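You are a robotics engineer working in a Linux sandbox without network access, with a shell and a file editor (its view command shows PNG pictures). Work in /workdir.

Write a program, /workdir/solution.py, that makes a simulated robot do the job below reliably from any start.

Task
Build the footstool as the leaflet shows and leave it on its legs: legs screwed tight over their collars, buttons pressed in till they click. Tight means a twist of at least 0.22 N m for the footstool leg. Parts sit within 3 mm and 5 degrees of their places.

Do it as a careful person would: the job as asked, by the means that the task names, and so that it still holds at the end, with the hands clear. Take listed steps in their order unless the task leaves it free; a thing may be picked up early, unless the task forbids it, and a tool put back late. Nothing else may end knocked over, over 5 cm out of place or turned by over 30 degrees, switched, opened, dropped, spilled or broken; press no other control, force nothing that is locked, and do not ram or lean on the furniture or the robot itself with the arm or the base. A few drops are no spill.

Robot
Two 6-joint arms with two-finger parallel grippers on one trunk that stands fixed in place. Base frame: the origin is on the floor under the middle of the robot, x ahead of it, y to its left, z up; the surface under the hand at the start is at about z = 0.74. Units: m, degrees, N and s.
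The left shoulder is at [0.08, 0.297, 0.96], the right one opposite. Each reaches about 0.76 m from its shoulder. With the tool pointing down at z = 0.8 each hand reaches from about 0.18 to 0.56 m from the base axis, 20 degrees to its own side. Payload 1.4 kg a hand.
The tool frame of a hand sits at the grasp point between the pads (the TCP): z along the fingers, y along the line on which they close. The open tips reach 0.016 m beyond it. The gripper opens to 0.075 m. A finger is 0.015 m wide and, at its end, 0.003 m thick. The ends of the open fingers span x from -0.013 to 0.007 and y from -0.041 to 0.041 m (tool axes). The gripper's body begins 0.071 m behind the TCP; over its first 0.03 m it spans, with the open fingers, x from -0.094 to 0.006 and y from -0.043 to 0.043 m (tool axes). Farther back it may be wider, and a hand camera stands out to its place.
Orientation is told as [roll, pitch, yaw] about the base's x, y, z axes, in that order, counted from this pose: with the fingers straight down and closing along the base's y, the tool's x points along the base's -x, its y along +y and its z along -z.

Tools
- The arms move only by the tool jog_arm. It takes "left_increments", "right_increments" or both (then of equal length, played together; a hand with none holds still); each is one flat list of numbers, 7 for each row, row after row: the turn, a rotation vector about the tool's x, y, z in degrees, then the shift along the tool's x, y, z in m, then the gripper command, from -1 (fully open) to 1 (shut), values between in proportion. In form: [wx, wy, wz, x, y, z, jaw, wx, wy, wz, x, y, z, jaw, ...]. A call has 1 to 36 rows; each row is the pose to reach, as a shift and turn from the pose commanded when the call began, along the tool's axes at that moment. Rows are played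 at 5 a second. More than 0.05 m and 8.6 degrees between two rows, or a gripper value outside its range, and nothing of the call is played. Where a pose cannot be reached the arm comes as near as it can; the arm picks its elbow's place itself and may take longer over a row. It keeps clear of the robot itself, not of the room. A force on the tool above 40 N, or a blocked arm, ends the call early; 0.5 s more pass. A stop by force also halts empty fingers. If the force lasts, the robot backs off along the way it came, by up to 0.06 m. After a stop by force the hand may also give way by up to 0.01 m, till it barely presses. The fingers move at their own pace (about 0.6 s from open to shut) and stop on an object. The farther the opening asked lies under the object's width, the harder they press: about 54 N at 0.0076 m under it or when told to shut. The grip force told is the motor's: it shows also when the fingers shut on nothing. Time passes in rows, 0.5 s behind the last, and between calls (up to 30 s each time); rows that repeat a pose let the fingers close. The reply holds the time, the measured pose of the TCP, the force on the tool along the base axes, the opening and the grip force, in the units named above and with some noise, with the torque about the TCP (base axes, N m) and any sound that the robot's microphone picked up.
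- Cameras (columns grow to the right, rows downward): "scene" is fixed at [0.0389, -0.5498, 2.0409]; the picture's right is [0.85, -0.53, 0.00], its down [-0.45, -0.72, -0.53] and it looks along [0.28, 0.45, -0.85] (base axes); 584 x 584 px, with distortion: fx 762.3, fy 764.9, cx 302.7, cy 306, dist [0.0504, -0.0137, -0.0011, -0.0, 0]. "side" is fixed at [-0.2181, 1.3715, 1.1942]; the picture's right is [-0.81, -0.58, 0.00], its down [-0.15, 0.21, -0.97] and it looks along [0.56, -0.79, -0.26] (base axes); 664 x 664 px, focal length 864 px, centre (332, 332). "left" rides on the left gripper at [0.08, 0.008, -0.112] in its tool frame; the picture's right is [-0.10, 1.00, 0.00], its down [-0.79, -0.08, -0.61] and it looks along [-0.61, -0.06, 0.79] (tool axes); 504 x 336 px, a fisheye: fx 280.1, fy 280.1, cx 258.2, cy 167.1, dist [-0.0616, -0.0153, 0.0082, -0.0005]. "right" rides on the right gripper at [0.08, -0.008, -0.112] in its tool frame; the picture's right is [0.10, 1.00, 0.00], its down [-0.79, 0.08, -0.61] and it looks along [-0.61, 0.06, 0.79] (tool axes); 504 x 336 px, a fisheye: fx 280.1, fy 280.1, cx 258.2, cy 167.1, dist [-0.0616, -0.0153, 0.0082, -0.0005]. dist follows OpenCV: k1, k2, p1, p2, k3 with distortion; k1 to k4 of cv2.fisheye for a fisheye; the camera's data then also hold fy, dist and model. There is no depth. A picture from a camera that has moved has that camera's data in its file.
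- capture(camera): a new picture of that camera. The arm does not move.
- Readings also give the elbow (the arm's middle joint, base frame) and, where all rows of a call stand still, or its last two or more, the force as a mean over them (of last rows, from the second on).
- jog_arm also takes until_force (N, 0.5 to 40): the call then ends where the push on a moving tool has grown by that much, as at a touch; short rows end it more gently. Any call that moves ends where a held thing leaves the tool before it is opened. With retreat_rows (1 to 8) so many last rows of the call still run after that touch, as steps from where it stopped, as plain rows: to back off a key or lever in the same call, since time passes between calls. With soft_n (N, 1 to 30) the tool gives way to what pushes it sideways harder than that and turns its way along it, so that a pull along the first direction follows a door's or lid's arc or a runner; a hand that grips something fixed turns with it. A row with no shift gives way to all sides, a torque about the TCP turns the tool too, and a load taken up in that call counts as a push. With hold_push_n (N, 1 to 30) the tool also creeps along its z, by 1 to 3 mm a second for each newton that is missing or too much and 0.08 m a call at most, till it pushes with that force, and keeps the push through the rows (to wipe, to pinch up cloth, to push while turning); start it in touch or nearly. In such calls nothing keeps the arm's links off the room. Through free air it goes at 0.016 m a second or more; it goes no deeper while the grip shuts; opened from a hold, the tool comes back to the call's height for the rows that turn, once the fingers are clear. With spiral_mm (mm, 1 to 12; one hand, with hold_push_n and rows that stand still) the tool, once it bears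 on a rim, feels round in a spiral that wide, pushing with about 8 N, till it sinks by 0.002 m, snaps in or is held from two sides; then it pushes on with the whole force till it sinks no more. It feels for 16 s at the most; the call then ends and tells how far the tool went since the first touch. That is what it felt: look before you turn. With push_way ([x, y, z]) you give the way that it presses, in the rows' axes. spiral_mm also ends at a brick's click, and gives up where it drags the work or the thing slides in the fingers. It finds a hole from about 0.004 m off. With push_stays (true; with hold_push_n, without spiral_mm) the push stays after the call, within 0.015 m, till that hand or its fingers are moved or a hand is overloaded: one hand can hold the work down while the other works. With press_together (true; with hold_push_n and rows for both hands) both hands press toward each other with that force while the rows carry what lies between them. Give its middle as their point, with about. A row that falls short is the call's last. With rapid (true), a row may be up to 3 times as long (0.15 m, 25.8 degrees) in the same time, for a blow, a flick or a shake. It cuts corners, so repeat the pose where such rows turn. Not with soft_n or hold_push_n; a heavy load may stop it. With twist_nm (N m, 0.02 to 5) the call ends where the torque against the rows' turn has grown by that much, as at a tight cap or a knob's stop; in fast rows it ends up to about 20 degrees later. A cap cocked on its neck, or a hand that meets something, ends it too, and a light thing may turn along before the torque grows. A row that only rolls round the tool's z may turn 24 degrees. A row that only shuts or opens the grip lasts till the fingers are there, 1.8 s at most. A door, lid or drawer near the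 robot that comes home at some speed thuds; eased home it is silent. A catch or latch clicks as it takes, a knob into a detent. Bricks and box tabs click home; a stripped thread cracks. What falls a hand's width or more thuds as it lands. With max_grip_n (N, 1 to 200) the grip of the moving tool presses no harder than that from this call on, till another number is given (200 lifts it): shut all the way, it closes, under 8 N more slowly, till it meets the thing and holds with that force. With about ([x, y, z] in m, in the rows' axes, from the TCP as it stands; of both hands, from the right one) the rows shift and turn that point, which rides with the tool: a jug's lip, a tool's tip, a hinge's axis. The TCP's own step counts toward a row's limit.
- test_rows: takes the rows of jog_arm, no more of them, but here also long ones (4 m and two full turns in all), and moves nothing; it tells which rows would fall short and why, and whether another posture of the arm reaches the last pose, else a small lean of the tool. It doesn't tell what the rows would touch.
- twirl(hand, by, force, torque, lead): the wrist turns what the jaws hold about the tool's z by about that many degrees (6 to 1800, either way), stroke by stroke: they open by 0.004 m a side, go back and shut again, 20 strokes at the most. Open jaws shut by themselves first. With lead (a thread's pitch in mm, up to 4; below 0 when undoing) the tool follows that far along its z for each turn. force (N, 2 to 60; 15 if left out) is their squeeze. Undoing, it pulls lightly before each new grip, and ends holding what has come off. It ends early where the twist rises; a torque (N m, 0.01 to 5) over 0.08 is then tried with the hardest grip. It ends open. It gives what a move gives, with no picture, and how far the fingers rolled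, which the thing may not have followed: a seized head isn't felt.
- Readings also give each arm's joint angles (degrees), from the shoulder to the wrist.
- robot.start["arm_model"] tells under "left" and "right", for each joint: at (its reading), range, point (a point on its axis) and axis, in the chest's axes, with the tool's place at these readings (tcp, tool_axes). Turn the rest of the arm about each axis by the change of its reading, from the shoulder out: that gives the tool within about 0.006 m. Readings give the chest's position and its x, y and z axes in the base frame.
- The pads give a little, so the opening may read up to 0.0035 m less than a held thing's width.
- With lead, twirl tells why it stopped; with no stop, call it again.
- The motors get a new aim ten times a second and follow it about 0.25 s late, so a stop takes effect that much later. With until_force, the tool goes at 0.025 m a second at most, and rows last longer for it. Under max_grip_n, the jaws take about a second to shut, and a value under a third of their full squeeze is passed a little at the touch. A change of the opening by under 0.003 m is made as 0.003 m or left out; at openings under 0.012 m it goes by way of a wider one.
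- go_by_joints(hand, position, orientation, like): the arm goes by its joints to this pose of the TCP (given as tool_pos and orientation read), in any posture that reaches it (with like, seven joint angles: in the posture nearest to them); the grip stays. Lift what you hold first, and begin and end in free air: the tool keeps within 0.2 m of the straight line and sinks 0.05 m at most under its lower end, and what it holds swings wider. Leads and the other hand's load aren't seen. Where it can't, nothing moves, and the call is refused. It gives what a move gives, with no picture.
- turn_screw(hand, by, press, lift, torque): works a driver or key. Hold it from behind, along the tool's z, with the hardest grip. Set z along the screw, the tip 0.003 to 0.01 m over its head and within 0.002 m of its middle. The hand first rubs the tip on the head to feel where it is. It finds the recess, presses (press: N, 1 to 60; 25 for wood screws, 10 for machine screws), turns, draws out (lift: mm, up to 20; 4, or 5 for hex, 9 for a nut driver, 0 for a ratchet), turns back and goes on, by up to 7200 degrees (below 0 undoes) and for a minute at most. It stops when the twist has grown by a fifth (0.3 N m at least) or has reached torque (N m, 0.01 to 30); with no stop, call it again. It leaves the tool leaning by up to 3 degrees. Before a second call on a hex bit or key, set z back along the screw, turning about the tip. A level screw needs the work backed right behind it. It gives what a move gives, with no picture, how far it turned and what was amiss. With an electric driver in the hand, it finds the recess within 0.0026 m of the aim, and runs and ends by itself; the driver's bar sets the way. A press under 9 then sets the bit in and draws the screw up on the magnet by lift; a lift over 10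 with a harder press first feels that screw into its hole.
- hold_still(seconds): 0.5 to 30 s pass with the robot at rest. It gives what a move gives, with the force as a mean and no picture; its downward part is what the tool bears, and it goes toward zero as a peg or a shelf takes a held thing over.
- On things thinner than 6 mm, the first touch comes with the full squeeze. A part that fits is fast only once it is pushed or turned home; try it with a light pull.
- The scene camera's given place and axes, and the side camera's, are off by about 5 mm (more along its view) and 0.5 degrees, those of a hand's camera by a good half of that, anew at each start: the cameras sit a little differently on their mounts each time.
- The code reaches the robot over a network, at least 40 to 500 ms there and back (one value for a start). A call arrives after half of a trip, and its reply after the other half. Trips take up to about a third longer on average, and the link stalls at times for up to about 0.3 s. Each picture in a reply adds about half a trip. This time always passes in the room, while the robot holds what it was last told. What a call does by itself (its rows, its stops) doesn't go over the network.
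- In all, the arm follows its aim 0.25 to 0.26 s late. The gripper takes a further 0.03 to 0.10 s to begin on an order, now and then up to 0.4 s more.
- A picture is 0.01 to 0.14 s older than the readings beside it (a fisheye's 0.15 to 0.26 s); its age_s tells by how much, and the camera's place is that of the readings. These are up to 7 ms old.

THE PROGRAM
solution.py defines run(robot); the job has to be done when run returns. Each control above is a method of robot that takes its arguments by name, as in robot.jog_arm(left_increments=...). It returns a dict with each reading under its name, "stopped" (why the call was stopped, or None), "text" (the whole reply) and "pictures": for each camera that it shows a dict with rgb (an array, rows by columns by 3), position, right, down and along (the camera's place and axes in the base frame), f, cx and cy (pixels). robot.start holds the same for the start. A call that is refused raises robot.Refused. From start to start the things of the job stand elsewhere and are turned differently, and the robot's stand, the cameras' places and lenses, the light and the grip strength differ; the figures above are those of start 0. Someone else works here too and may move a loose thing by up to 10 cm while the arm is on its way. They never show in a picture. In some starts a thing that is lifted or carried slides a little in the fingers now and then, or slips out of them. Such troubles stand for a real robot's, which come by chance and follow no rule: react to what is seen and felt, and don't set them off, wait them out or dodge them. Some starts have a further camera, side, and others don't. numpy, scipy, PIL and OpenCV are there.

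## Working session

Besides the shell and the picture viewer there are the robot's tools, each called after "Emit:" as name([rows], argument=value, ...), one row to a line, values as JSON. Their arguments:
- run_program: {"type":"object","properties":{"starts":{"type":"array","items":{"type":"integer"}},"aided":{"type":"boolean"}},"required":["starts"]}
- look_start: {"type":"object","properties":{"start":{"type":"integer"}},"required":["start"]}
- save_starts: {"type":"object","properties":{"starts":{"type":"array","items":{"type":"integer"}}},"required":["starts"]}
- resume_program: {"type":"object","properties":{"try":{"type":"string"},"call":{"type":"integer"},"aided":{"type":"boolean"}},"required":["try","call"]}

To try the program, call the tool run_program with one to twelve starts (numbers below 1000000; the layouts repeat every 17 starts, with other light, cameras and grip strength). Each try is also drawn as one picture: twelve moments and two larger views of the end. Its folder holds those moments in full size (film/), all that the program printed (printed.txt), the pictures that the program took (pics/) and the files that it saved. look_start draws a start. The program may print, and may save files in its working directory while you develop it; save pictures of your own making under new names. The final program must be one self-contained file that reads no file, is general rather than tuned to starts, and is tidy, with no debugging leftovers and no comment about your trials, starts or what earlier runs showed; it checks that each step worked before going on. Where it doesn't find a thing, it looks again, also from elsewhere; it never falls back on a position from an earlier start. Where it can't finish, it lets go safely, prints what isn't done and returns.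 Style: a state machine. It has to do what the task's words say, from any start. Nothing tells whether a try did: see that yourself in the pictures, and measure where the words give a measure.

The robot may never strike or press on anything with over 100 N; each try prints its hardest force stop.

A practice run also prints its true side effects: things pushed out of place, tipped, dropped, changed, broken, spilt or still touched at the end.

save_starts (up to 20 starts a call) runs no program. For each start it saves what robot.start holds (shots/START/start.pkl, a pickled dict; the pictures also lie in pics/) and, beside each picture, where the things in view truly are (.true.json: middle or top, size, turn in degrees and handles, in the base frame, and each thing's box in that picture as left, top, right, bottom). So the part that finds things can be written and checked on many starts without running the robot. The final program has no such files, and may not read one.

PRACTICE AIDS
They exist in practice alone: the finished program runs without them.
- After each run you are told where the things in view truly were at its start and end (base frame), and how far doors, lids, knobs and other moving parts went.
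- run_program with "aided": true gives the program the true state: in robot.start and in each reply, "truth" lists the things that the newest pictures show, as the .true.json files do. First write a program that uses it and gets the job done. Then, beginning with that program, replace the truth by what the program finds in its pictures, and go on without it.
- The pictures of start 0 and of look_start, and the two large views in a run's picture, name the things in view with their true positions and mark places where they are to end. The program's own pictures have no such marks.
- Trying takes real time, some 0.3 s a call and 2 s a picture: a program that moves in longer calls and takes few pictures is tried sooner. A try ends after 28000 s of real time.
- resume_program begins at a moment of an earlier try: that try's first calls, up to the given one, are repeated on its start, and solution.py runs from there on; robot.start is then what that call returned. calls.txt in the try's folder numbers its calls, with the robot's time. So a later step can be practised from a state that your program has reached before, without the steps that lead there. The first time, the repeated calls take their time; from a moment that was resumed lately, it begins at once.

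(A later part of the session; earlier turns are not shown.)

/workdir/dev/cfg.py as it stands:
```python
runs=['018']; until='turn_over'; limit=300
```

```bash
cd /workdir/dev; cat src/70_turn.py src/75_pad.py src/90_job.py
```

```text
# ---------------------------------------------------------------- moving the frame and turning it over

ON_ITS_SIDE = 86.1 * DEG


def stretch(T, points, side="left"):
    """How far an arm has to reach for these points of a part, for each pose of it."""
    places = points @ np.swapaxes(T[..., :3, :3], -1, -2) + T[..., None, :3, 3]
    return norm((places - ROOT[side])[..., :2])


class Siting:
    """Finds where to set the frame or the stool down next, and how to hold it on the way."""

    def __init__(self, handler, part):
        self.handler, self.world, self.part = handler, handler.world, part
        self.grasps = GRASPS[part.shape]
        self.start = handler.holds(part, part.pose)
        from_top = np.where(self.grasps.poses[:, :1, 2, 2] > 0, 0, np.inf)
        self.top_only = {arm: from_top + 1.5 * (arm.side == "right") for arm in handler.arms}

    def stands(self, roll):
        """Free poses on the table with this roll, and a cost for how closely each crowds other things."""
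        cells, steps = CHART[::4, ::4], 4 * CELL * np.arange(-22, 23)
        taken = np.float64(self.world.table.distance(cells) > 0)
        for shape, T in self.world.bodies(self.part, *self.world.family(self.part)) + self.world.fixtures:
            under = prism(carry(T, shape.corners), 0, 2).distance(cells) < 6 * MM
            taken += under * max(1, 40 / (1 + under.sum()))
        poses, costs = [], []
        for R in rz(np.arange(0, 360 if roll % np.pi else 180, 7.5) * DEG) @ rx(roll):
            corners = self.part.shape.corners @ R.T
            apart = prism(corners, -1, 1).distance(grid(steps, steps, [0])).reshape(len(steps), -1)
            cost = cv2.filter2D(taken, -1, 100.0 * (apart < 0.012) + 0.01 * ramp(apart, 0.06, 0.015))[::2, ::2]
            poses.append(pose(cells[::2, ::2][cost < 3] - corners[:, 2].min() * Z, R))
            costs.append(cost[cost < 3])
        return np.vstack(poses), np.concatenate(costs)

    def reach_costs(self, poses, start):
        """For each pose, what the best grasp costs by the joints' limits alone, on top of these costs."""
        costs = np.full(len(poses), np.inf)
        for arm in self.handler.arms:
            for hands, cost in zip(self.grasps.poses, start[arm].min(1) + self.grasps.costs / 2):
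                for T in (poses @ hand for hand in hands if np.isfinite(cost)):
                    if np.any(T[:, 2, 3] > poses[:, 2, 3] - 0.04):
                        costs = np.minimum(costs, cost + 2 * stiff(arm, shifted(T, 0.02 * Z)))
        return costs

    def choose(self, poses, costs, outlook, count):
        """Weigh so many unlike poses, the likeliest first. Gives the best move for which there is a way."""
        moves, costs = [], costs + self.reach_costs(poses, self.start)
        for _ in range(4 * count):
            if len(moves) < count and np.isfinite(costs).any():
                T = poses[costs.argmin()]
                move = self.handler.link(self.part, self.start, self.handler.holds(self.part, T, self.start))
                if np.isfinite(move.cost):
                    move = move._replace(cost=move.cost + costs.min() / 2 + outlook(T), stop=T)
                moves += [move] * bool(np.isfinite(move.cost))
                costs[norm((poses - T) @ [0.2, 0, 0, 1]) + norm((poses - T) @ [-0.2, 0, 0, 1]) < 0.06] = np.inf
        self.moves = moves  # DEV
        return next(filter(self.has_way, sorted(moves, key=lambda move: move.cost)[:8]), Move(np.inf))

    def has_way(self, move):
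        space = Space(self.world, move.arm, [self.part], alone=True)
        space.load = carry(inv(move.grasp), self.part.shape.skin)
        ends = move.stop @ self.grasps.turns @ move.grasp
        ends = np.array([self.part.pose @ move.grasp, ends[self.grasps.cramped(space, move.stop, ends).argmin()]])
        try:
            space.route(*move.arm.reach(shifted(ends, 0.033 * Z)), move.width)
        except Trouble:
            return False
        return True

    def for_screwing(self):
        """A move of the bare frame that brings its bolts within easy reach, if that is worth it."""
        def strain(T):
            out = stretch(T, BOLTS)
            return np.sum(1.5 * ramp(out, 0.44, 0.6) + 2 * ramp(out, 0.3, 0.2), -1)

        poses, costs = self.stands(np.pi)
        move = self.choose(poses, costs + strain(poses), strain, 5)
        return move if move.cost + 0.6 < strain(self.part.pose) else None

    def on_its_side(self):
        """A move that lays the stool on its side, so that a hand gets at its top."""
        def from_top(T):
            costs = self.handler.holds(self.part, T, self.top_only)
            return least({arm: 2 * costs[arm] + self.top_only[arm] for arm in costs})

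        poses, costs = self.stands(ON_ITS_SIDE)
        move = self.choose(poses, costs + self.reach_costs(poses, self.top_only), from_top, 40)
        return move if np.isfinite(move.cost) else None

    def on_its_legs(self):
        """A move that stands the stool where the rest of the job is easiest, if that is worth it."""
        self.start = {arm: costs + self.top_only[arm] for arm, costs in self.start.items()}
        as_it_is = self.rest_of_job(self.part.pose) if lean(self.part.pose) < 3 * DEG else np.inf
        if as_it_is < 7:
            return None
        poses, costs = self.stands(0.0)
        move = self.choose(poses, costs + self.buttoning(poses), self.rest_of_job, 50)
        return move if move.cost + 1.5 < as_it_is else None

    def buttoning(self, T):
        """A cost for poses of the stool with far-off button holes, or with buttons close by its legs."""
        out = np.minimum(stretch(T, PAD.holes), stretch(T, PAD.holes, "right") + 0.03)
        buttons = np.array([button.pose[:, 3] for button in self.world.of(BUTTON)]).reshape(-1, 4)
        beside = (np.abs(inv(T) @ buttons.T)[..., :2, :] - [[0.15], [0.11]]).max(-2)
        return (np.sum(0.6 * ramp(out, 0.46, 0.6) + 5 * ramp(out, 0.6, 0.64) + ramp(out, 0.27, 0.2), -1)
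                + np.sum(3 * ramp(beside, 0.1, 0.02) ** 2, -1))

    def rest_of_job(self, T):
        """What it costs to fit the remaining parts with the stool at this pose."""
        handler, total = self.handler, self.buttoning(T)
        now, self.part.local = self.part.local, T
        self.detail = [total]  # DEV
        for shape, detour in ((SLAT, RELAY_COST), (PAD, 5)):
            for part in [part for part in self.world.of(shape) if part.bearer is None]:
                start = handler.holds(part, part.pose)
                total += np.mean([min(handler.link(part, start, end).cost, min(least(start), 8) + min(least(end), 30) + detour)
                                  for end in (handler.fits(part, T @ seat) for seat in SEATS[shape])])
                self.detail.append(total)  # DEV
        self.part.local = now
        return total


# ---------------------------------------------------------------- fitting the pad

class Padding:
    """Sets the held pad's dowels into the frame's holes, while the other hand's camera looks on."""

    TILT = 1.5 * DEG

    def __init__(self, handler, arm, stool):
        self.handler, self.world, self.arm, self.pad, self.stool = handler, handler.world, arm, arm.held, stool
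        lifted = handler.best_turn(arm, shifted(stool.pose @ SEATS[PAD][0], 0.024 * Z))
        self.seat = inv(stool.pose) @ shifted(lifted, -0.024 * Z)
        tips = DOWELS + PAD.foot
        self.dowel = tips[(carry(self.pad.pose, tips) @ self.back(self.pad.pose)).argmin()]

    def back(self, T):
        return GRASPS[PAD].way_back(T, T @ inv(self.pad.local))

    def over_seat(self, height, tilt=0.0):
        """The hand's pose with the pad's far dowel this high over its seat, and the near side raised by a tilt."""
        T = shifted(self.stool.pose @ self.seat, height * Z)
        tip = carry(T, self.dowel)
        return pose(tip, rot(tilt * cross(self.back(T), Z))) @ shifted(T, -tip) @ inv(self.pad.local)

    def post_watcher(self):
        handler, T = self.handler, self.stool.pose @ self.seat
        hand = arm_balls(self.arm, self.arm.reach(self.over_seat(0.03))[None], OPEN)[0][0, :-LINK_COUNT]
        shunned = [(PAD, shifted(T, 0.05 * Z)), obstacle(prism(hand, TABLE, T[2, 3] + 0.1))]
        watcher, post = handler.vantage(T[:3, 3] + 0.02 * Z, 0.16, shunned=shunned)
        handler.travel(watcher, post, OPEN)
        handler.watcher = watcher
        if not handler.look(watcher, self.stool):
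            raise Trouble(f"the {self.stool} is not seen as expected")

    def watch(self):
        """Look with both cameras; the pad may droop in the fingers, which only the watcher sees."""
        handler, pad = self.handler, self.pad
        handler.look(self.arm, pad)
        if not handler.look(handler.watcher, pad):
            nip, hinge = carry(self.arm.pose, NIP), cross(self.back(pad.pose), Z)
            guesses = [pose(nip, rot(droop * DEG * hinge)) @ shifted(pad.pose, -nip) for droop in range(-12, 13, 2)]
            if not self.world.find_again(handler.view, pad, guesses, 2 * SLID):
                raise Trouble(f"the {pad} is not seen as expected")
        print("pad", gap(self.stool.pose @ self.seat, pad.pose) / U6, "in hand", gap(inv(self.arm.move.seat), pad.local) / U6, self.arm.force, true_gap(self))  # DEV

    def hover(self):
        arm = self.arm
        for height in (0.022, 0.012, 0.012):
            self.watch()
            arm.settle(self.over_seat(height, self.TILT), MM, carry(self.pad.local, self.dowel))

    def rub(self, width):
        """Bear on the far dowel and zigzag across its hole; once it is in, the pad turns about it."""
        arm, start = self.arm, self.over_seat(2 * MM, self.TILT)
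        along = unit(start[:3, 2] * [1, 1, 0])
        arm.glide(start, 0.003, burden=0.75 * GRASPS[PAD].weight, free=False)
        print("bearing", gap(self.stool.pose @ self.seat, self.pad.pose) / U6, true_gap(self))  # DEV
        phases = np.linspace(0, 2 * np.pi, 71)[1:, None]
        path = 3 * MM * np.sin(12 * phases) * along + width * np.sin(phases) * cross(Z, along)
        arm.follow(arm.reach(shifted(start, path)), free=False)
        print("rubbed", gap(self.stool.pose @ self.seat, self.pad.pose) / U6, true_gap(self))  # DEV
        arm.glide(self.over_seat(0.0), 0.003, burden=0.3 * GRASPS[PAD].weight, free=False)
        self.world.doubt(self.stool, NUDGED)

    def run(self):
        arm, pad = self.arm, self.pad
        self.post_watcher()
        self.handler.travel(arm, self.over_seat(0.045))
        for width in (4 * MM, 6 * MM, 5 * MM, 8 * MM):
            self.hover()
            self.rub(width)
            self.watch()
            off = gap(self.stool.pose @ self.seat, pad.pose)
            if off[2] < 5 * MM and norm(off[:2]) < 3 * MM:
                self.handler.release(arm, self.stool, self.stool.pose @ self.seat, 2 * SEATED)
                return
            arm.glide(self.over_seat(0.02), 0.004, burden=GRASPS[PAD].weight)
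        raise Trouble(f"the dowels of the {pad} do not go in")


# ---------------------------------------------------------------- the job

class Job(Handler):
    """The state machine. Each state does one step, checks it, and names the state that comes next."""

    PATIENCE = 8

    def run(self, state="survey"):
        setbacks = 0
        while state != "done":
            checkpoint(self, state)  # DEV
            try:
                if setbacks:
                    self.recover()
                if state != "survey":
                    self.take_stock()
                state, setbacks = getattr(self, "state_" + state)(), 0
            except (Trouble, self.arms[0].robot.Refused) as trouble:
                print(f"{state}: {trouble}")
                setbacks += 1
                if setbacks > self.PATIENCE:
                    return

    @property
    def frame(self):
        return self.loose(next(shape for shape in (FRAME, STOOL, FOOTSTOOL) if self.world.kit[shape]))[0]

    def loose(self, shape):
        """The parts of a shape that are still to be fitted; they are searched for if none is known."""
        if all(part.bearer for part in self.world.of(shape)):
            self.search(shape)
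        parts = [part for part in self.world.of(shape) if part.bearer is None]
        if not parts:
            raise Trouble(f"no further {shape.name} is to be seen")
        return parts

    def fitted(self, shape):
        return [part for part in self.world.of(shape) if isinstance(part.bearer, Part)]

    def open_seat(self, shape, bearer):
        """The farthest seat for this shape that is still empty."""
        empty = [seat for seat in SEATS[shape]
                 if all(norm(part.local[:3, 3] - seat[:3, 3]) > 0.02 for part in self.fitted(shape))]
        return max(empty, default=None,
                   key=lambda seat: min(norm((bearer.pose @ seat)[:3, 3] - root) for root in ROOT.values()))

    def recover(self):
        """Empty the hands and draw them off."""
        self.watcher = None
        for arm in self.arms:
            part = arm.held
            if part and arm.opening < 0.012:
                arm.held, arm.burden = None, np.zeros(3)
                self.lose(part)
            elif part:
                part.mishaps += 1
                self.rise(arm, 0.02)
                self.put_back(arm)
            if Space(self.world, arm).room(arm.posture[None], arm.opening)[0] < 0.015:
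                arm.follow([arm.posture], burden=np.zeros(3), free=False, rest=0)
                arm.grip(max(arm.jaw, arm.opening + 0.01))
                self.rise(arm, 0.05)

    def put_back(self, arm):
        """Put the held part down on a free spot, or else where it was taken from."""
        spots = [*self.free_spots(arm.held, [arm])] if arm.held.shape.radius < 0.1 else []
        for spot in spots + [arm.origin]:
            try:
                self.best_turn(arm, spot)
            except Trouble:
                continue
            break
        self.put_down(arm, spot)

    def take_stock(self):
        """Find again whatever has not been where it was expected."""
        for part in [part for part in self.world.parts if part.misses > 1 and part.bearer is None]:
            self.lose(part)
        if self.last_known:
            self.search(*KIT)

    def state_survey(self):
        self.survey()
        self.loose(FRAME)
        return "clear_bench"

    def state_clear_bench(self):
        """Make room round the frame: the slats wait on the pad, the buttons farther off."""
        world, frame, pad = self.world, self.frame, self.loose(PAD)[0]
        bench = [obstacle(cone(-1, 1, 0.24, 0.24, frame.place))]
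        for button in world.of(BUTTON):
            on_collar = any(norm((button.place - collar.place)[:2]) < 0.036 for collar in world.of(COLLAR))
            if (on_collar or norm(button.place - frame.place) < 0.24) and self.put_aside(button, bench):
                return "clear_bench"
        for slat in world.of(SLAT):
            if slat.place[2] < pad.place[2] and self.lay_on(pad, slat):
                return "clear_bench"
        return "collars"

    def lay_on(self, pad, slat):
        """Lay a slat on the pad, well away from the frame. Tells whether that could be done."""
        start, moves = self.holds(slat, slat.pose), []
        lengthwise = pose(grid([-0.05, 0, 0.05], [-0.075, 0, 0.075], [0.029]), rz(np.pi / 2))
        for stop in pad.pose @ np.vstack([lengthwise, pose(grid(np.linspace(-0.1, 0.1, 6), [0], [0.029]))]):
            if room_around(carry(stop, SLAT.skin)[None], np.zeros(1), self.world.bodies(pad, slat))[0] > 0.03:
                move = self.link(slat, start, self.holds(slat, stop))
                crowding = 5 * ramp(norm(stop[:3, 3] - self.frame.place), 0.38, 0.2)
                moves.append(move._replace(cost=move.cost + crowding, stop=stop))
        move = cheapest(moves)
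        if np.isfinite(move.cost):
            self.shift(move)
        return np.isfinite(move.cost)

    def state_collars(self):
        frame = self.frame
        seat = self.open_seat(COLLAR, frame)
        if seat is None:
            return "draw_near"
        arm = self.fetch(self.loose(COLLAR), frame.pose @ seat)
        self.release(arm, frame, self.insert(arm, frame, seat, 0.0195), SEATED)
        return "collars"

    def state_draw_near(self):
        move = Siting(self, self.frame).for_screwing()
        if move:
            self.shift(move)
        return "legs"

    def state_legs(self):
        frame = self.frame
        for leg in self.fitted(LEG):
            if not leg.fast:
                Screwing(self, leg).run()
                return "legs"
        seat = self.open_seat(LEG, frame)
        if seat is None:
            self.world.unite(frame, STOOL)
            return "turn_over"
        arm = self.fetch(self.loose(LEG), frame.pose @ seat)
        self.release(arm, frame, self.insert(arm, frame, seat, 0.012, 4.5 * MM), SEATED)
        return "legs"

    def state_turn_over(self):
        siting, upright = Siting(self, self.frame), lean(self.frame.pose) < 3 * DEG
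        move = siting.on_its_legs()
        if upright and not move:
            print("rest", siting.rest_of_job(self.frame.pose), np.diff(siting.detail, prepend=0))  # DEV
            return "slats"
        move = move or Siting(self, self.frame).on_its_side()
        if not move:
            raise Trouble("there is no room to turn the stool over")
        self.shift(move)
        return "turn_over"

    def state_slats(self):
        stool = self.frame
        seat = self.open_seat(SLAT, stool)
        if seat is None:
            return "pad"
        arm = self.fetch(self.loose(SLAT), stool.pose @ seat)
        self.release(arm, stool, self.insert(arm, stool, seat, 0.012), SEATED)
        return "slats"

    def state_pad(self):
        stool = self.frame
        arm = self.fetch(self.loose(PAD), stool.pose @ SEATS[PAD][0])
        pad = arm.held
        Padding(self, arm, stool).run()
        self.look(self.watcher, pad)
        print("pad lies", gap(SEATS[PAD][0], pad.local) / U6)  # DEV
        self.watcher = None
        self.world.unite(pad, FOOTSTOOL)
        return "buttons"

    def state_buttons(self):
        stool = self.frame
        for button in self.fitted(BUTTON):
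            if not button.fast:
                self.thumb(button)
                return "buttons"
        seat = self.open_seat(BUTTON, stool)
        if seat is None:
            return "stand_back"
        arm = self.fetch(self.loose(BUTTON), stool.pose @ seat)
        T = self.insert(arm, stool, seat, 0.011, 2 * MM)
        arm.grip(0, max_grip_n=200)
        arm.held.fast = self.press(arm, carry(arm.held.local, -0.008 * Z), (9, 13, 17))
        self.release(arm, stool, shifted(T, -2 * MM * Z * arm.held.fast), SEATED * [1, 1, 2, 3, 3, 1])
        return "buttons"

    def press(self, arm, point, forces):
        """Bear down at a point of the hand, harder and harder till there is a click. Tells whether there was."""
        T, arm.burden_at = arm.pose, point
        for force in forces:
            if not arm.clicked():
                arm.follow([arm.reach(T)] * 2, burden=force * Z, free=False)
                print("  press", force, arm.miss(T) / MM, arm.force)  # DEV
        arm.follow([arm.reach(T)] * 2, burden=np.zeros(3), free=False, rest=0)
        return arm.clicked()

    def thumb(self, button):
        """Press a button that stands in its hole home with the shut fingertips."""
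        R = np.vstack([ALL_ROUND @ ry(pitch * DEG) for pitch in PITCHES])
        hands = pose(button.place + 0.011 * Z - R @ NIP, R)
        costs = {arm: stiff(arm, shifted(hands, 0.03 * Z)) + stiff(arm, hands) + lean(hands) for arm in self.arms}
        arm = min(self.arms, key=lambda arm: costs[arm].min())
        hand = inv(button.pose) @ hands[costs[arm].argmin()]
        self.travel(arm, shifted(button.pose @ hand, 0.03 * Z), 0.0)
        if not self.look(arm, button):
            self.lose(button)
            raise Trouble(f"the {button} is not in its hole")
        arm.glide(shifted(button.pose @ hand, 5 * MM * Z))
        arm.nudge(NIP, button.place, MM)
        arm.heard = []
        self.lower(arm, 7 * MM)
        button.mishaps += 1
        button.fast = self.press(arm, NIP - 0.007 * Z, (10, 16, 22, 27)) or button.mishaps > 1
        self.rise(arm, 0.03)

    def state_stand_back(self):
        for arm in self.arms:
            self.park(arm)
        return "done"


def run(robot):
    Job(robot).run()
```

```bash
cd /workdir/dev; cat src/50_plan.py src/55_scout.py; cat t_dev.py fake.py
```

```text
# ---------------------------------------------------------------- keeping clear

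# Balls that fill the robot's parts, in mm: x, y, z, radius. A finger's y counts from its inner face.
FINGER_BALLS = np.array([
    [-5.5, 1.7, -14.4, 1.7], [0, 1.7, -14.4, 1.7], [5.5, 1.7, -14.4, 1.7], [-5, 2.5, -4, 2.5], [3, 2.5, -4, 2.5],
    [11, 2.5, -4, 2.5], [-4, 3.3, 5, 3.3], [7, 3.3, 5, 3.3], [18, 3.3, 5, 3.3], [-3, 4.5, 16, 4.5],
    [11, 4.5, 16, 4.5], [25, 4.5, 16, 4.5], [0, 7, 29, 7], [15, 7, 29, 7], [30, 7, 29, 7],
    [3, 10, 44, 10], [21, 10, 44, 10], [40, 10, 46, 10], [4, 13, 61, 13], [27, 13, 62, 13],
    [50, 13, 63, 13], [70, 10, 66, 10], [87, 7, 69, 7]]) * MM
HAND_BALLS = np.vstack([
    np.c_[grid([8, 44, 80], [-30, 0, 30], [86]), np.full(9, 17)],
    [[44, 0, 120, 38], [44, 0, 166, 42], [-5, 0, 128, 12], [-28, 0, 126, 10], [-50, 0, 124, 10],
     [-70, 0, 122, 12], [-87, 8, 120, 19], [-87, -8, 120, 19]]]) * MM
LINK_BALLS = (
    (1, np.array([[0, 0, z, 50] for z in (70, 135, 200, 264)]) * MM),
    (2, np.array([[x, 0, 60, 42] for x in (20, 65, 110, 155, 200, 245)]) * MM),
    (3, np.array([[62, 0, -74, 40], [40, 0, -30, 35]]) * MM))
LINK_COUNT = sum(len(balls) for _, balls in LINK_BALLS)
PLATFORM = Shape("platform", None, [block([-0.3, 0.172], both(0.45), [0.8, 0.9])], [np.zeros((0, 10))])
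FAR = 0.06


def arm_balls(arm, postures, opening):
    """Middles of the balls that fill the arm, for each posture, and their radii; fingers first."""
    T, places, _, links = chain(arm.side, postures)
    finger = FINGER_BALLS + [0, opening / 2, 0, 0]
    groups = [(T[:, :3, :3], T[:, :3, 3], np.vstack([finger, finger * [1, -1, 1, 1], HAND_BALLS]))]
    groups += [(links[:, j], places[:, j], balls) for j, balls in LINK_BALLS]
    middles = [balls[:, :3] @ R.transpose(0, 2, 1) + p[:, None] for R, p, balls in groups]
    return carry(arm.errors.stand(), np.hstack(middles)), np.concatenate([g[2][:, 3] for g in groups])


def room_around(middles, radii, bodies):
    """For each set of balls, how near it comes to any of the bodies; FAR at most."""
    room = np.full(middles.shape[:2], FAR)
    radii = np.broadcast_to(radii, room.shape)
    low, high = middles.min(1) - radii.max() - FAR, middles.max(1) + radii.max() + FAR
    for shape, T in bodies:
        corners = carry(T, shape.corners)
        least, most = corners.min(0), corners.max(0)
        sets = np.flatnonzero(np.all((low < most) & (high > least), 1))
        if len(sets):
            apart = np.maximum(least - middles[sets], middles[sets] - most).max(-1) - radii[sets]
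            i, j = np.nonzero(apart < room[sets])
            i = sets[i]
            room[i, j] = np.minimum(room[i, j], shape.distance(carry(inv(T), middles[i, j])) - radii[i, j])
    return room.min(1)


def ways_off(arm, T):
    """Straight ways by which a hand may leave a pose, the more natural ones first."""
    inward, ahead, back = unit((ROOT[arm.side] - T[:3, 3]) * [1, 1, 0]), T[:3, 0], T[:3, 2]
    return unit(np.array([Z, Z + back, back, Z + inward, back - ahead, back + ahead, 0.2 * Z - ahead]))


class Space:
    """The room that one arm has, with everything else standing still."""

    def __init__(self, world, arm, but=(), alone=False):
        self.arm, self.other = arm, None
        self.bodies = world.bodies(*but, *(part for item in (arm, *but) for part in world.family(item))) + world.fixtures
        if not alone:
            other = next(a for a in world.arms if a is not arm)
            self.other = arm_balls(other, other.posture[None], other.opening)
        self.load = np.vstack([np.zeros((0, 3))] + [carry(inv(arm.pose) @ part.pose, part.shape.skin)
                                                    for part in world.family(arm)])

    def room(self, postures, opening, load=True):
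        """How near the arm, and what it carries, comes to anything in each posture."""
        reached = self.arm.room(postures) > 1.5 * DEG
        room = np.full(len(postures), -1.0)
        if reached.any():
            middles, radii = arm_balls(self.arm, postures[reached], opening)
            apart = middles[..., 2] - TABLE
            if load and len(self.load):
                T = self.arm.hand_at(postures[reached])
                points = self.load @ T[:, :3, :3].transpose(0, 2, 1) + T[:, None, :3, 3]
                own = [(cdist(a, b[-LINK_COUNT:]) - radii[-LINK_COUNT:]).min(1) for a, b in zip(points, middles)]
                apart = np.hstack([apart, np.minimum(points[..., 2] - TABLE, np.add(own, 0.017))])
                middles, radii = np.hstack([middles, points]), np.r_[radii, np.zeros(len(self.load))]
            if self.other:
                between = cdist(middles.reshape(-1, 3), self.other[0][0]) - self.other[1] - 0.015
                apart = np.minimum(apart, between.min(1).reshape(apart.shape))
            room[reached] = np.minimum(room_around(middles, radii, self.bodies), (apart - radii).min(1))
        return room

    def way_off(self, T, by, opening):
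        """The pose this far from a given one whose straight way leaves the most room."""
        ways = by * ways_off(self.arm, T)
        rooms = [self.room(self.arm.reach(shifted(T, np.linspace(0.2, 1, 5)[:, None] * way)), opening) for way in ways]
        best = np.argmax([room.min() + 0.2 * room.mean() - 0.7 * MM * i for i, room in enumerate(rooms)])
        if rooms[best].min() > -1:
            return shifted(T, ways[best])
        return self.way_off(T, by / 2, opening) if by > 0.015 else T

    def passable(self, a, b, opening):
        """Whether the way by the joints keeps its distance; less is asked near an end that has less."""
        postures = np.linspace(a, b, int(np.abs(b - a) @ [0.5, 0.4, 0.3, 0.2, 0.15, 0.1] / 0.02) + 3)
        places, room = forward(self.arm.side, postures)[:, :3, 3], self.room(postures, opening)
        asked = (room[[0, -1]] - 3 * MM + 0.15 * cdist(places, places[[0, -1]])).min(1)
        return np.all(room >= np.minimum(asked, 0.022))

    def leads(self, posture, opening):
        """Postures by way of which the arm may get clear from this one."""
        arm, T = self.arm, self.arm.hand_at(posture)
        leads = np.vstack([arm.reach(shifted(T, by * ways_off(arm, T))) for by in (0.04, 0.08, 0.13)]
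                          + [posture - np.eye(6)[1] * raised * DEG for raised in (12, 24, 40)])
        return leads[self.room(leads, opening) > np.clip(0.7 * self.room(posture[None], opening), 0, 0.022)]

    def route(self, start, goal, opening):
        """Postures that lead to the goal without touching anything."""
        arm = self.arm
        zero = arm.errors.values[Errors.ZERO]
        start = np.clip(start, JOINT_LOW + zero + 4 * DEG, JOINT_HIGH + zero - 2 * DEG)
        if self.passable(start, goal, opening):
            return [goal]
        dice = np.random.default_rng(0)
        nodes = start + dice.choice([0, 0, 0.25, 0.5, 0.75, 1, 1], (500, 1)) * (goal - start)
        nodes += dice.uniform(0.1, 1, (500, 1)) * dice.normal([0, -12, -15, 0, 0, 0], [20, 20, 20, 25, 10, 20], (500, 6)) * DEG
        nodes = np.vstack([start, goal, self.leads(start, opening), self.leads(goal, opening),
                           nodes[self.room(nodes, opening) > 0.026][:120]])
        places = forward(arm.side, nodes)[:, :3, 3] * [1, 1, 1.6]
        lengths = cdist(places, places) + 0.12 * cdist(nodes, nodes) + 0.03
        tested = set()
        for _ in range(500):
            before = dijkstra(lengths, indices=0, return_predecessors=True)[1]
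            way = [1]
            while way[0] > 0:
                way.insert(0, before[way[0]])
            if way[0] < 0:
                break
            for a, b in zip(way, way[1:]):
                if (a, b) not in tested and not self.passable(nodes[a], nodes[b], opening):
                    lengths[a, b] = lengths[b, a] = np.inf
                    lengths[[node for node in (a, b) if node > 1]] += 0.05
                    break
                tested.add((a, b))
            else:
                return list(nodes[way[1:]])
        raise Trouble(f"the {arm.side} arm finds no free way")


# ---------------------------------------------------------------- looking around

# Hand poses from which the whole table is seen: x, y, z, roll, pitch, yaw.
LOOKOUTS = {
    "right": [(0.32, -0.12, 0.97, 0, 0, 15), (0.42, -0.02, 0.95, -10, -5, 80), (0.5, -0.16, 0.96, 8, -25, 15),
              (0.42, -0.1, 0.96, 14, 5, -65), (0.4, -0.33, 0.97, 6, -3, -90), (0.25, -0.35, 0.98, 5, 8, 0),
              (0.42, -0.45, 0.96, -12, 5, 75), (0.49, -0.27, 0.95, -22, 0, 90)],
    "left": [(0.32, 0.08, 0.97, 0, 0, -25), (0.4, 0, 0.95, 8, 0, -85), (0.49, 0.1, 0.96, -8, -25, -35),
             (0.41, 0.36, 0.98, 12, 8, -95), (0.25, 0.33, 0.98, -5, 8, -5), (0.43, 0.16, 0.96, -14, 5, 70),
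             (0.4, 0.46, 0.98, -8, -5, 85), (0.28, 0.58, 0.98, 12, 0, 10)]}
PARKED = {side: np.array([70 * sign, -10, 22, -20, 0, 0]) * DEG for side, sign in SIDE.items()}
ALL_ROUND = rz(np.arange(0, 360, 15) * DEG)
NUDGED = np.r_[MM, MM, 0, 0, 0, 0.5 * DEG]
SLID = np.r_[[MM] * 3, [2 * DEG] * 3]


def lookouts(arm):
    return [pose(row[:3], Rotation.from_euler("xyz", row[3:], degrees=True).as_matrix())
            for row in LOOKOUTS[arm.side]]


def stiff(arm, T):
    """A cost for hand poses near the joints' limits; infinite out of reach."""
    room = arm.room(arm.reach(T))
    return np.where(room > 1.6 * DEG, np.exp(-np.abs(room) / (10 * DEG)) + 6 * ramp(room, 6 * DEG, 0), np.inf)


class Scout:
    """Moves the hands about and keeps the world up to date with what their cameras show."""

    def __init__(self, robot):
        self.arms = [Arm(robot, side) for side in LOOKOUTS]
        self.world = World(self.arms)
        self.dice = np.random.default_rng(0)
        self.last_known, self.watcher = [], None

    def survey(self):
        """Look over the table from well above it; learn the arms' errors and find the parts."""
        world, views = self.world, []
        self.arms[1].swing(PARKED[self.arms[1].side], jaw=OPEN)
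        for arm in self.arms:
            own = []
            for T in lookouts(arm):
                arm.swing(inverse(arm.side, T), jaw=OPEN)
                own.append(arm.look())
            arm.swing(PARKED[arm.side])
            find_mount(arm, own)
            world.enter(arm.errors)
            views += own
        calibrate(world.belief, views)
        search = Search(world, views)
        search.find_table()
        for shapes in ((FRAME, RACK), (FRAME, RACK, PAD, SLAT, LEG)):
            search.find(*shapes, least=0.62)
            for view in views:
                world.observe(view)
        search.find_fixtures()
        search.find_all()

    def look(self, arm, *wanted):
        """Take a picture. Tells whether it shows the wanted parts, if need be a little off their places."""
        world = self.world
        self.view = arm.look()
        before = keep_view(self, arm)  # DEV
        for holder in self.arms:
            if holder.held:
                world.doubt(holder.held, 0.25 * SLID)
        world.observe(self.view)
        for part in wanted:
            if part in self.view.missed:
                world.doubt(part, 5 * (NUDGED if part.bearer is None else SLID))
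                world.match(self.view, part)
        log_view(self, arm, before)  # DEV
        return self.view.seen.issuperset(wanted)

    def park(self, arm):
        if norm(arm.posture - PARKED[arm.side]) > 12 * DEG:
            self.go(arm, PARKED[arm.side])

    def go(self, arm, posture, opening=None, **options):
        if arm.room(posture) <= 1.5 * DEG:
            raise Trouble(f"the {arm.side} arm cannot reach its goal")
        route = Space(self.world, arm).route(arm.posture, posture, max(arm.opening, opening or 0))
        arm.swing(*route, jaw=opening, pace=arm.pace(), **options)

    def travel(self, arm, T, opening=None, **options):
        """Take a hand to a pose by a free way; the other arm, if idle, gets out of the way first."""
        for other in self.arms:
            if other not in (arm, self.watcher) and not other.held:
                self.park(other)
        self.go(arm, arm.reach(T), opening, **options)

    def rise(self, arm, by):
        arm.glide(Space(self.world, arm).way_off(arm.pose, by, arm.opening))

    def vantage(self, point, distance, earlier=(), shunned=()):
        """A hand and a free pose from which its camera sees a point, unlike the earlier poses."""
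        R = np.vstack([ALL_ROUND @ ry(pitch * DEG) for pitch in (10, -10, -30, -45, -60, -75)])
        T = np.vstack([pose(point + (distance + more) * R[:, :, 2], R) for more in (0, 0.05, 0.1, 0.16)])
        costs = 1.5 * lean(T) ** 2 + 10 * norm(T[:, :3, 3] - point) + 0.2 * self.dice.random(len(T))
        for other in earlier:
            costs += 2 * ramp(norm((T - other) @ [-0.08, 0, 0.112, 1]), 0.16, 0)
        options = []
        for arm in (arm for arm in self.arms if not arm.held):
            postures = arm.reach(T)
            space = Space(self.world, arm, alone=not any(a.held for a in self.arms))
            space.bodies += shunned
            free = space.room(postures, OPEN) > 0.03
            total = np.where(free, costs + stiff(arm, T) + 0.25 * norm(postures - arm.posture), np.inf)
            options.append((total.min(), arm, T[total.argmin()]))
        cost, arm, T = min(options, key=lambda option: option[0])
        if not np.isfinite(cost):
            raise Trouble(f"no hand can look at {np.round(point, 2)}")
        return arm, T

    def lose(self, part):
        print("lost sight of the", part)
        self.last_known.append(part.place * [1, 1, 0] + TABLE * Z)
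        self.world.lose(part)

    def search_poses(self):
        """Where to look from: round the places where things were lost, then over the whole table."""
        for point in self.last_known[::-1]:
            earlier = []
            for _ in range(3):
                arm, T = self.vantage(point, 0.22, earlier)
                earlier.append(T)
                yield arm, T
        for arm in self.arms:
            for T in lookouts(arm):
                T = moved(T, self.dice.normal(0, 1, 6) * [0.02, 0.03, 0, 0.05, 0.05, 0.1])
                if Space(self.world, arm, alone=True).room(arm.reach(T[None]), OPEN)[0] > 0.03:
                    yield arm, T

    def search(self, *shapes):
        """Look until no part of these shapes is missing, or there is nowhere left to look from."""
        views = []
        for arm, T in self.search_poses():
            self.travel(arm, T, OPEN)
            self.look(arm)
            views.append(self.view)
            if len(views) > 1:
                Search(self.world, views[-5:]).find_all()
            if not any(map(self.world.missing, shapes)):
                break
        self.last_known = []


# ---- DEV helpers
import pickle, time, glob, builtins, traceback
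np.set_printoptions(precision=2,suppress=True,linewidth=190)
U6=np.repeat([MM,DEG],3)
LOG=open('log.txt','w')
def print(*a,**k):
    builtins.print(*a,file=LOG,flush=True)
class Rec:
    def __init__(s,r,n=0): s.r=r; s.n=n; s.start=r.start; s.Refused=r.Refused; s.truth=r.start.get('truth'); s.t=r.start.get('time',0)
    def __getattr__(s,n):
        def f(**k):
            s.n+=1
            x=getattr(s.r,n)(**k); s.truth=x.get('truth',s.truth); s.t=x.get('time',s.t); return x
        return f
def dump(obj,path):
    names={id(v):k for k,v in globals().items() if (isinstance(v,type) and v.__module__==__name__) or isinstance(v,(Shape,np.ndarray))}
    class P(pickle.Pickler):
        def persistent_id(s,o): return 'ROBOT' if isinstance(o,Rec) else names.get(id(o))
    with open(path,'wb') as f: P(f,4).dump(obj)
def load(path,robot=None):
    class U(pickle.Unpickler):
        def persistent_load(s,k): return robot if k=='ROBOT' else globals()[k]
    Part.turned=0.0
    x=U(open(path,'rb')).load(); w=(x[0] if isinstance(x,tuple) else x).world
    w.kit={**KIT,**getattr(w,'kit',{})}; w.__dict__.setdefault('stranded',[]); (x[0] if isinstance(x,tuple) else x).__dict__.setdefault('watcher',None)
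    return x
class Halt(Exception): pass
CFG=dict(until=None,limit=1e9)
def checkpoint(job,state):
    r=job.arms[0].robot; r.hold_still(seconds=.5); v=job.__dict__.pop('view',None)
    dump((job,state),'state_%d_%.1f.pkl'%(r.n,r.t)); job.view=v
    print('=== %s call %d t %.0f cpu %.0f'%(state,r.n,r.t,time.process_time()))
    CFG['last']=(state,r.n,r.t)
    if state==CFG['until'] or time.time()-CFG['t0']>CFG['limit']: raise Halt
def keep_view(job,a):
    v=job.view; s,c=v.smooth,v.colours; v.smooth=v.colours=None
    dump(job,'look%03d.pkl'%a.robot.n); v.smooth,v.colours=s,c
    return a.pose
def revive(path):
    job=load(path); v=job.view; v.smooth=cv2.GaussianBlur(np.float32(v.rgb),(0,0),0.7)
    v.colours=colour_maps(np.log(v.smooth+4),np.median(v.arm.greys[-12:],0)); return job
def log_view(job,a,before):
    v=job.view; n=a.robot.n
    print(' see',n,a.side[0],gap(before,a.pose)[:3]/MM,' '.join('%s%s:%.2f/%.0f'%('' if t.ok else '!',p.shape.name.split()[-1][:3],t.match,getattr(t,'surprise',-1)) for p,t in v.traces.items() if not t.ok or t.surprise>25 or p is a.held))
    z=2; im=cv2.resize(np.clip(v.rgb*min(2.2,200/np.percentile(v.rgb,97)),0,255).astype(np.uint8),None,fx=z,fy=z,interpolation=cv2.INTER_CUBIC)
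    for p,t in v.traces.items():
        if len(t.points):
            for u in v.project(carry(p.pose,t.points)): cv2.circle(im,tuple(np.round(((u+.5)*z-.5)*16).astype(int)),10,(0,255,0) if t.ok else (255,0,0),-1,cv2.LINE_AA,4)
    cv2.imwrite('o%03d.jpg'%n,im[...,::-1],[cv2.IMWRITE_JPEG_QUALITY,90])
def true_of(robot,name):
    return [t for t in getattr(robot,'truth',None) or [] if name in t['name']]
def true_gap(s):
    a,b=true_of(s.arm.robot,'pad'),true_of(s.arm.robot,'frame')
    return 'true %s yaw %.0f tilt %s'%((np.array(a[0]['centre'])-b[0]['centre'])*1000,wrap(a[0]['yaw']-b[0]['yaw'],180),a[0].get('tilt')) if a and b else ''
def shortcut():
    # no collars, one stroke a leg
    SEATS[COLLAR]=SEATS[COLLAR][:0]
    up=[shifted(s,-0.0038*Z) for s in SEATS[LEG]]
    STOOL.__init__('stool',FRAME,[(LEG,s) for s in up]); FOOTSTOOL.__init__('footstool',PAD,[(sh,inv(SEATS[PAD][0])@T) for sh,T in STOOL.pieces])
    old=Screwing.stroke
    def stroke(s):
        old(s); s.leg.fast=s.leg.turned>190*DEG
    Screwing.stroke=stroke
def begin(robot):
    CFG['t0']=time.time(); exec(open('/workdir/dev/cfg.py').read(),CFG)
    if CFG.get('short'): shortcut()
    if not robot.start.get('time'): return Job(Rec(robot)),'survey'
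    F=[f for r in CFG['runs'] for f in glob.glob('/workdir/runs/%s*/state_*.pkl'%r)]
    F=[f for f in F if abs(float(f[:-4].split('_')[-1])-robot.start['time'])<3]
    def off(f): return abs(float(f[:-4].split('_')[-1])-robot.start['time'])*.001+sum(norm(np.subtract(a.reply[a.side+'_tool_pos'],robot.start[a.side+'_tool_pos'])) for a in load(f)[0].arms)
    f=min(F,key=off); builtins.print('resumed',f,'%.4f'%off(f))
    return load(f,Rec(robot,int(f.split('_')[-2])))
def run(robot):
    job,state=begin(robot)
    try: globals().get('experiment',lambda j,s:j.run(s))(job,state)
    except Halt: pass
    except Exception: print(traceback.format_exc()); builtins.print(traceback.format_exc()[-600:])
    builtins.print('ended',CFG.get('last'),'t',job.arms[0].robot.t,'real %.0f cpu %.0f'%(time.time()-CFG['t0'],time.process_time()))
# kinematic dry run of the whole job
exec(open('/workdir/dev/jobs.py').read())
import types
OUT=[]
def print(*a,**k):
    if str(a[0]).split()[0] not in ('grip','grasp','nudge','feel','in','lowered','released','put','stroke','tighten','frame','lifted','seen','pad','bearing','rubbed','press'): OUT.append(' '.join(map(str,a)))
def checkpoint(job,state):
    if state!=CFG.get('st'): OUT.append('== %s cpu %.0f t %.0f'%(state,time.process_time()-CFG['c0'],CFG['t']))
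    if state!=CFG.get('st') and state in ('turn_over','slats','pad','buttons'):
        v=job.__dict__.pop('view',None); dump(job,'/workdir/dev/jobs/%d_%s.pkl'%(CFG['k'],state)); job.view=v
    CFG['st']=state
    CFG['n']=CFG.get('n',0)*(state==CFG.get('s0'))+1; CFG['s0']=state
    if state==CFG['until'] or state=='turn_over' and CFG['n']>4: raise Halt
def follow(s,postures,rest=2,jaw=None,burden=None,free=True,**o):
    if burden is not None: s.burden=burden
    for _ in range(3): s.q=s.q+postures[-1]-s.posture
    if jaw is not None: s.opening=s.jaw=np.ravel(jaw)[-1]
    s.reply['stopped']=None; CFG['t']+=.2*(len(postures)+rest)+.8
def grip(s,o,**k): s.jaw=o; s.opening=o or CFG['w']-1.5*MM; CFG['t']+=1.8
Arm.follow,Arm.grip=follow,grip; Arm.clicked=lambda s:True
def look(s,arm,*w): s.view=types.SimpleNamespace(seen=set(s.world.parts),missed=set()); CFG['t']+=.5; return True
Scout.look=look
_pick=Handler.pick
def pick(s,m):
    CFG['w']=m.width
    if m.stop is not None: CFG['ex'].append((m.part.shape,m.stop,(0,0,255) if abs(m.stop[2,2])<.5 else (0,160,0) if m.stop[2,2]>0 else (255,0,255)))
    if m.part.shape is PAD: CFG['h'].append((m.part.pose@m.grasp,(255,0,0))); CFG['ex'].append((PAD,m.part.pose,(255,0,0)))
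    _pick(s,m)
Handler.pick=pick
def stroke(s): s.sweep(s.first); s.sweep(s.last); CFG['t']+=9.5*1500*DEG/(s.first-s.last); s.leg.fast=True
Screwing.stroke=stroke
def dry(k,until=None,prep=None,begin='clear_bench'):
    CFG['k']=k; j=job_of(k) if begin=='clear_bench' else load('/workdir/dev/jobs/%d_%s.pkl'%(k,begin)); OUT.clear(); CFG.update(until=until,c0=time.process_time(),t=0,ex=[],h=[],st=None)
    for a in j.arms: a.robot=types.SimpleNamespace(Refused=FloatingPointError); a.reply={a.side+'_grip_force':0}
    if prep: prep(j)
    j0=job_of(k) if begin=='clear_bench' else load('/workdir/dev/jobs/%d_%s.pkl'%(k,begin))
    try: j.run(begin)
    except Halt: pass
    CFG['until']=None; checkpoint(j,'end')
    return j,plan_view(j0,CFG['ex'],CFG['h'],z=260)
if __name__=='__main__':
    from multiprocessing import Pool
    def one(k):
        try: im=dry(k,os.environ.get('UNTIL'),None,os.environ.get('BEGIN','clear_bench'))[1]
        except Exception: OUT.append(traceback.format_exc()); im=plan_view(job_of(k),z=260)
        open('/tmp/dry%d.txt'%k,'w').write('\n'.join(OUT)+'\n'); return im
    ks=[int(a) for a in sys.argv[1:]] or range(17)
    with __import__('multiprocessing').get_context('fork').Pool(2) as p: sheet(p.map(one,ks,1),5)
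```

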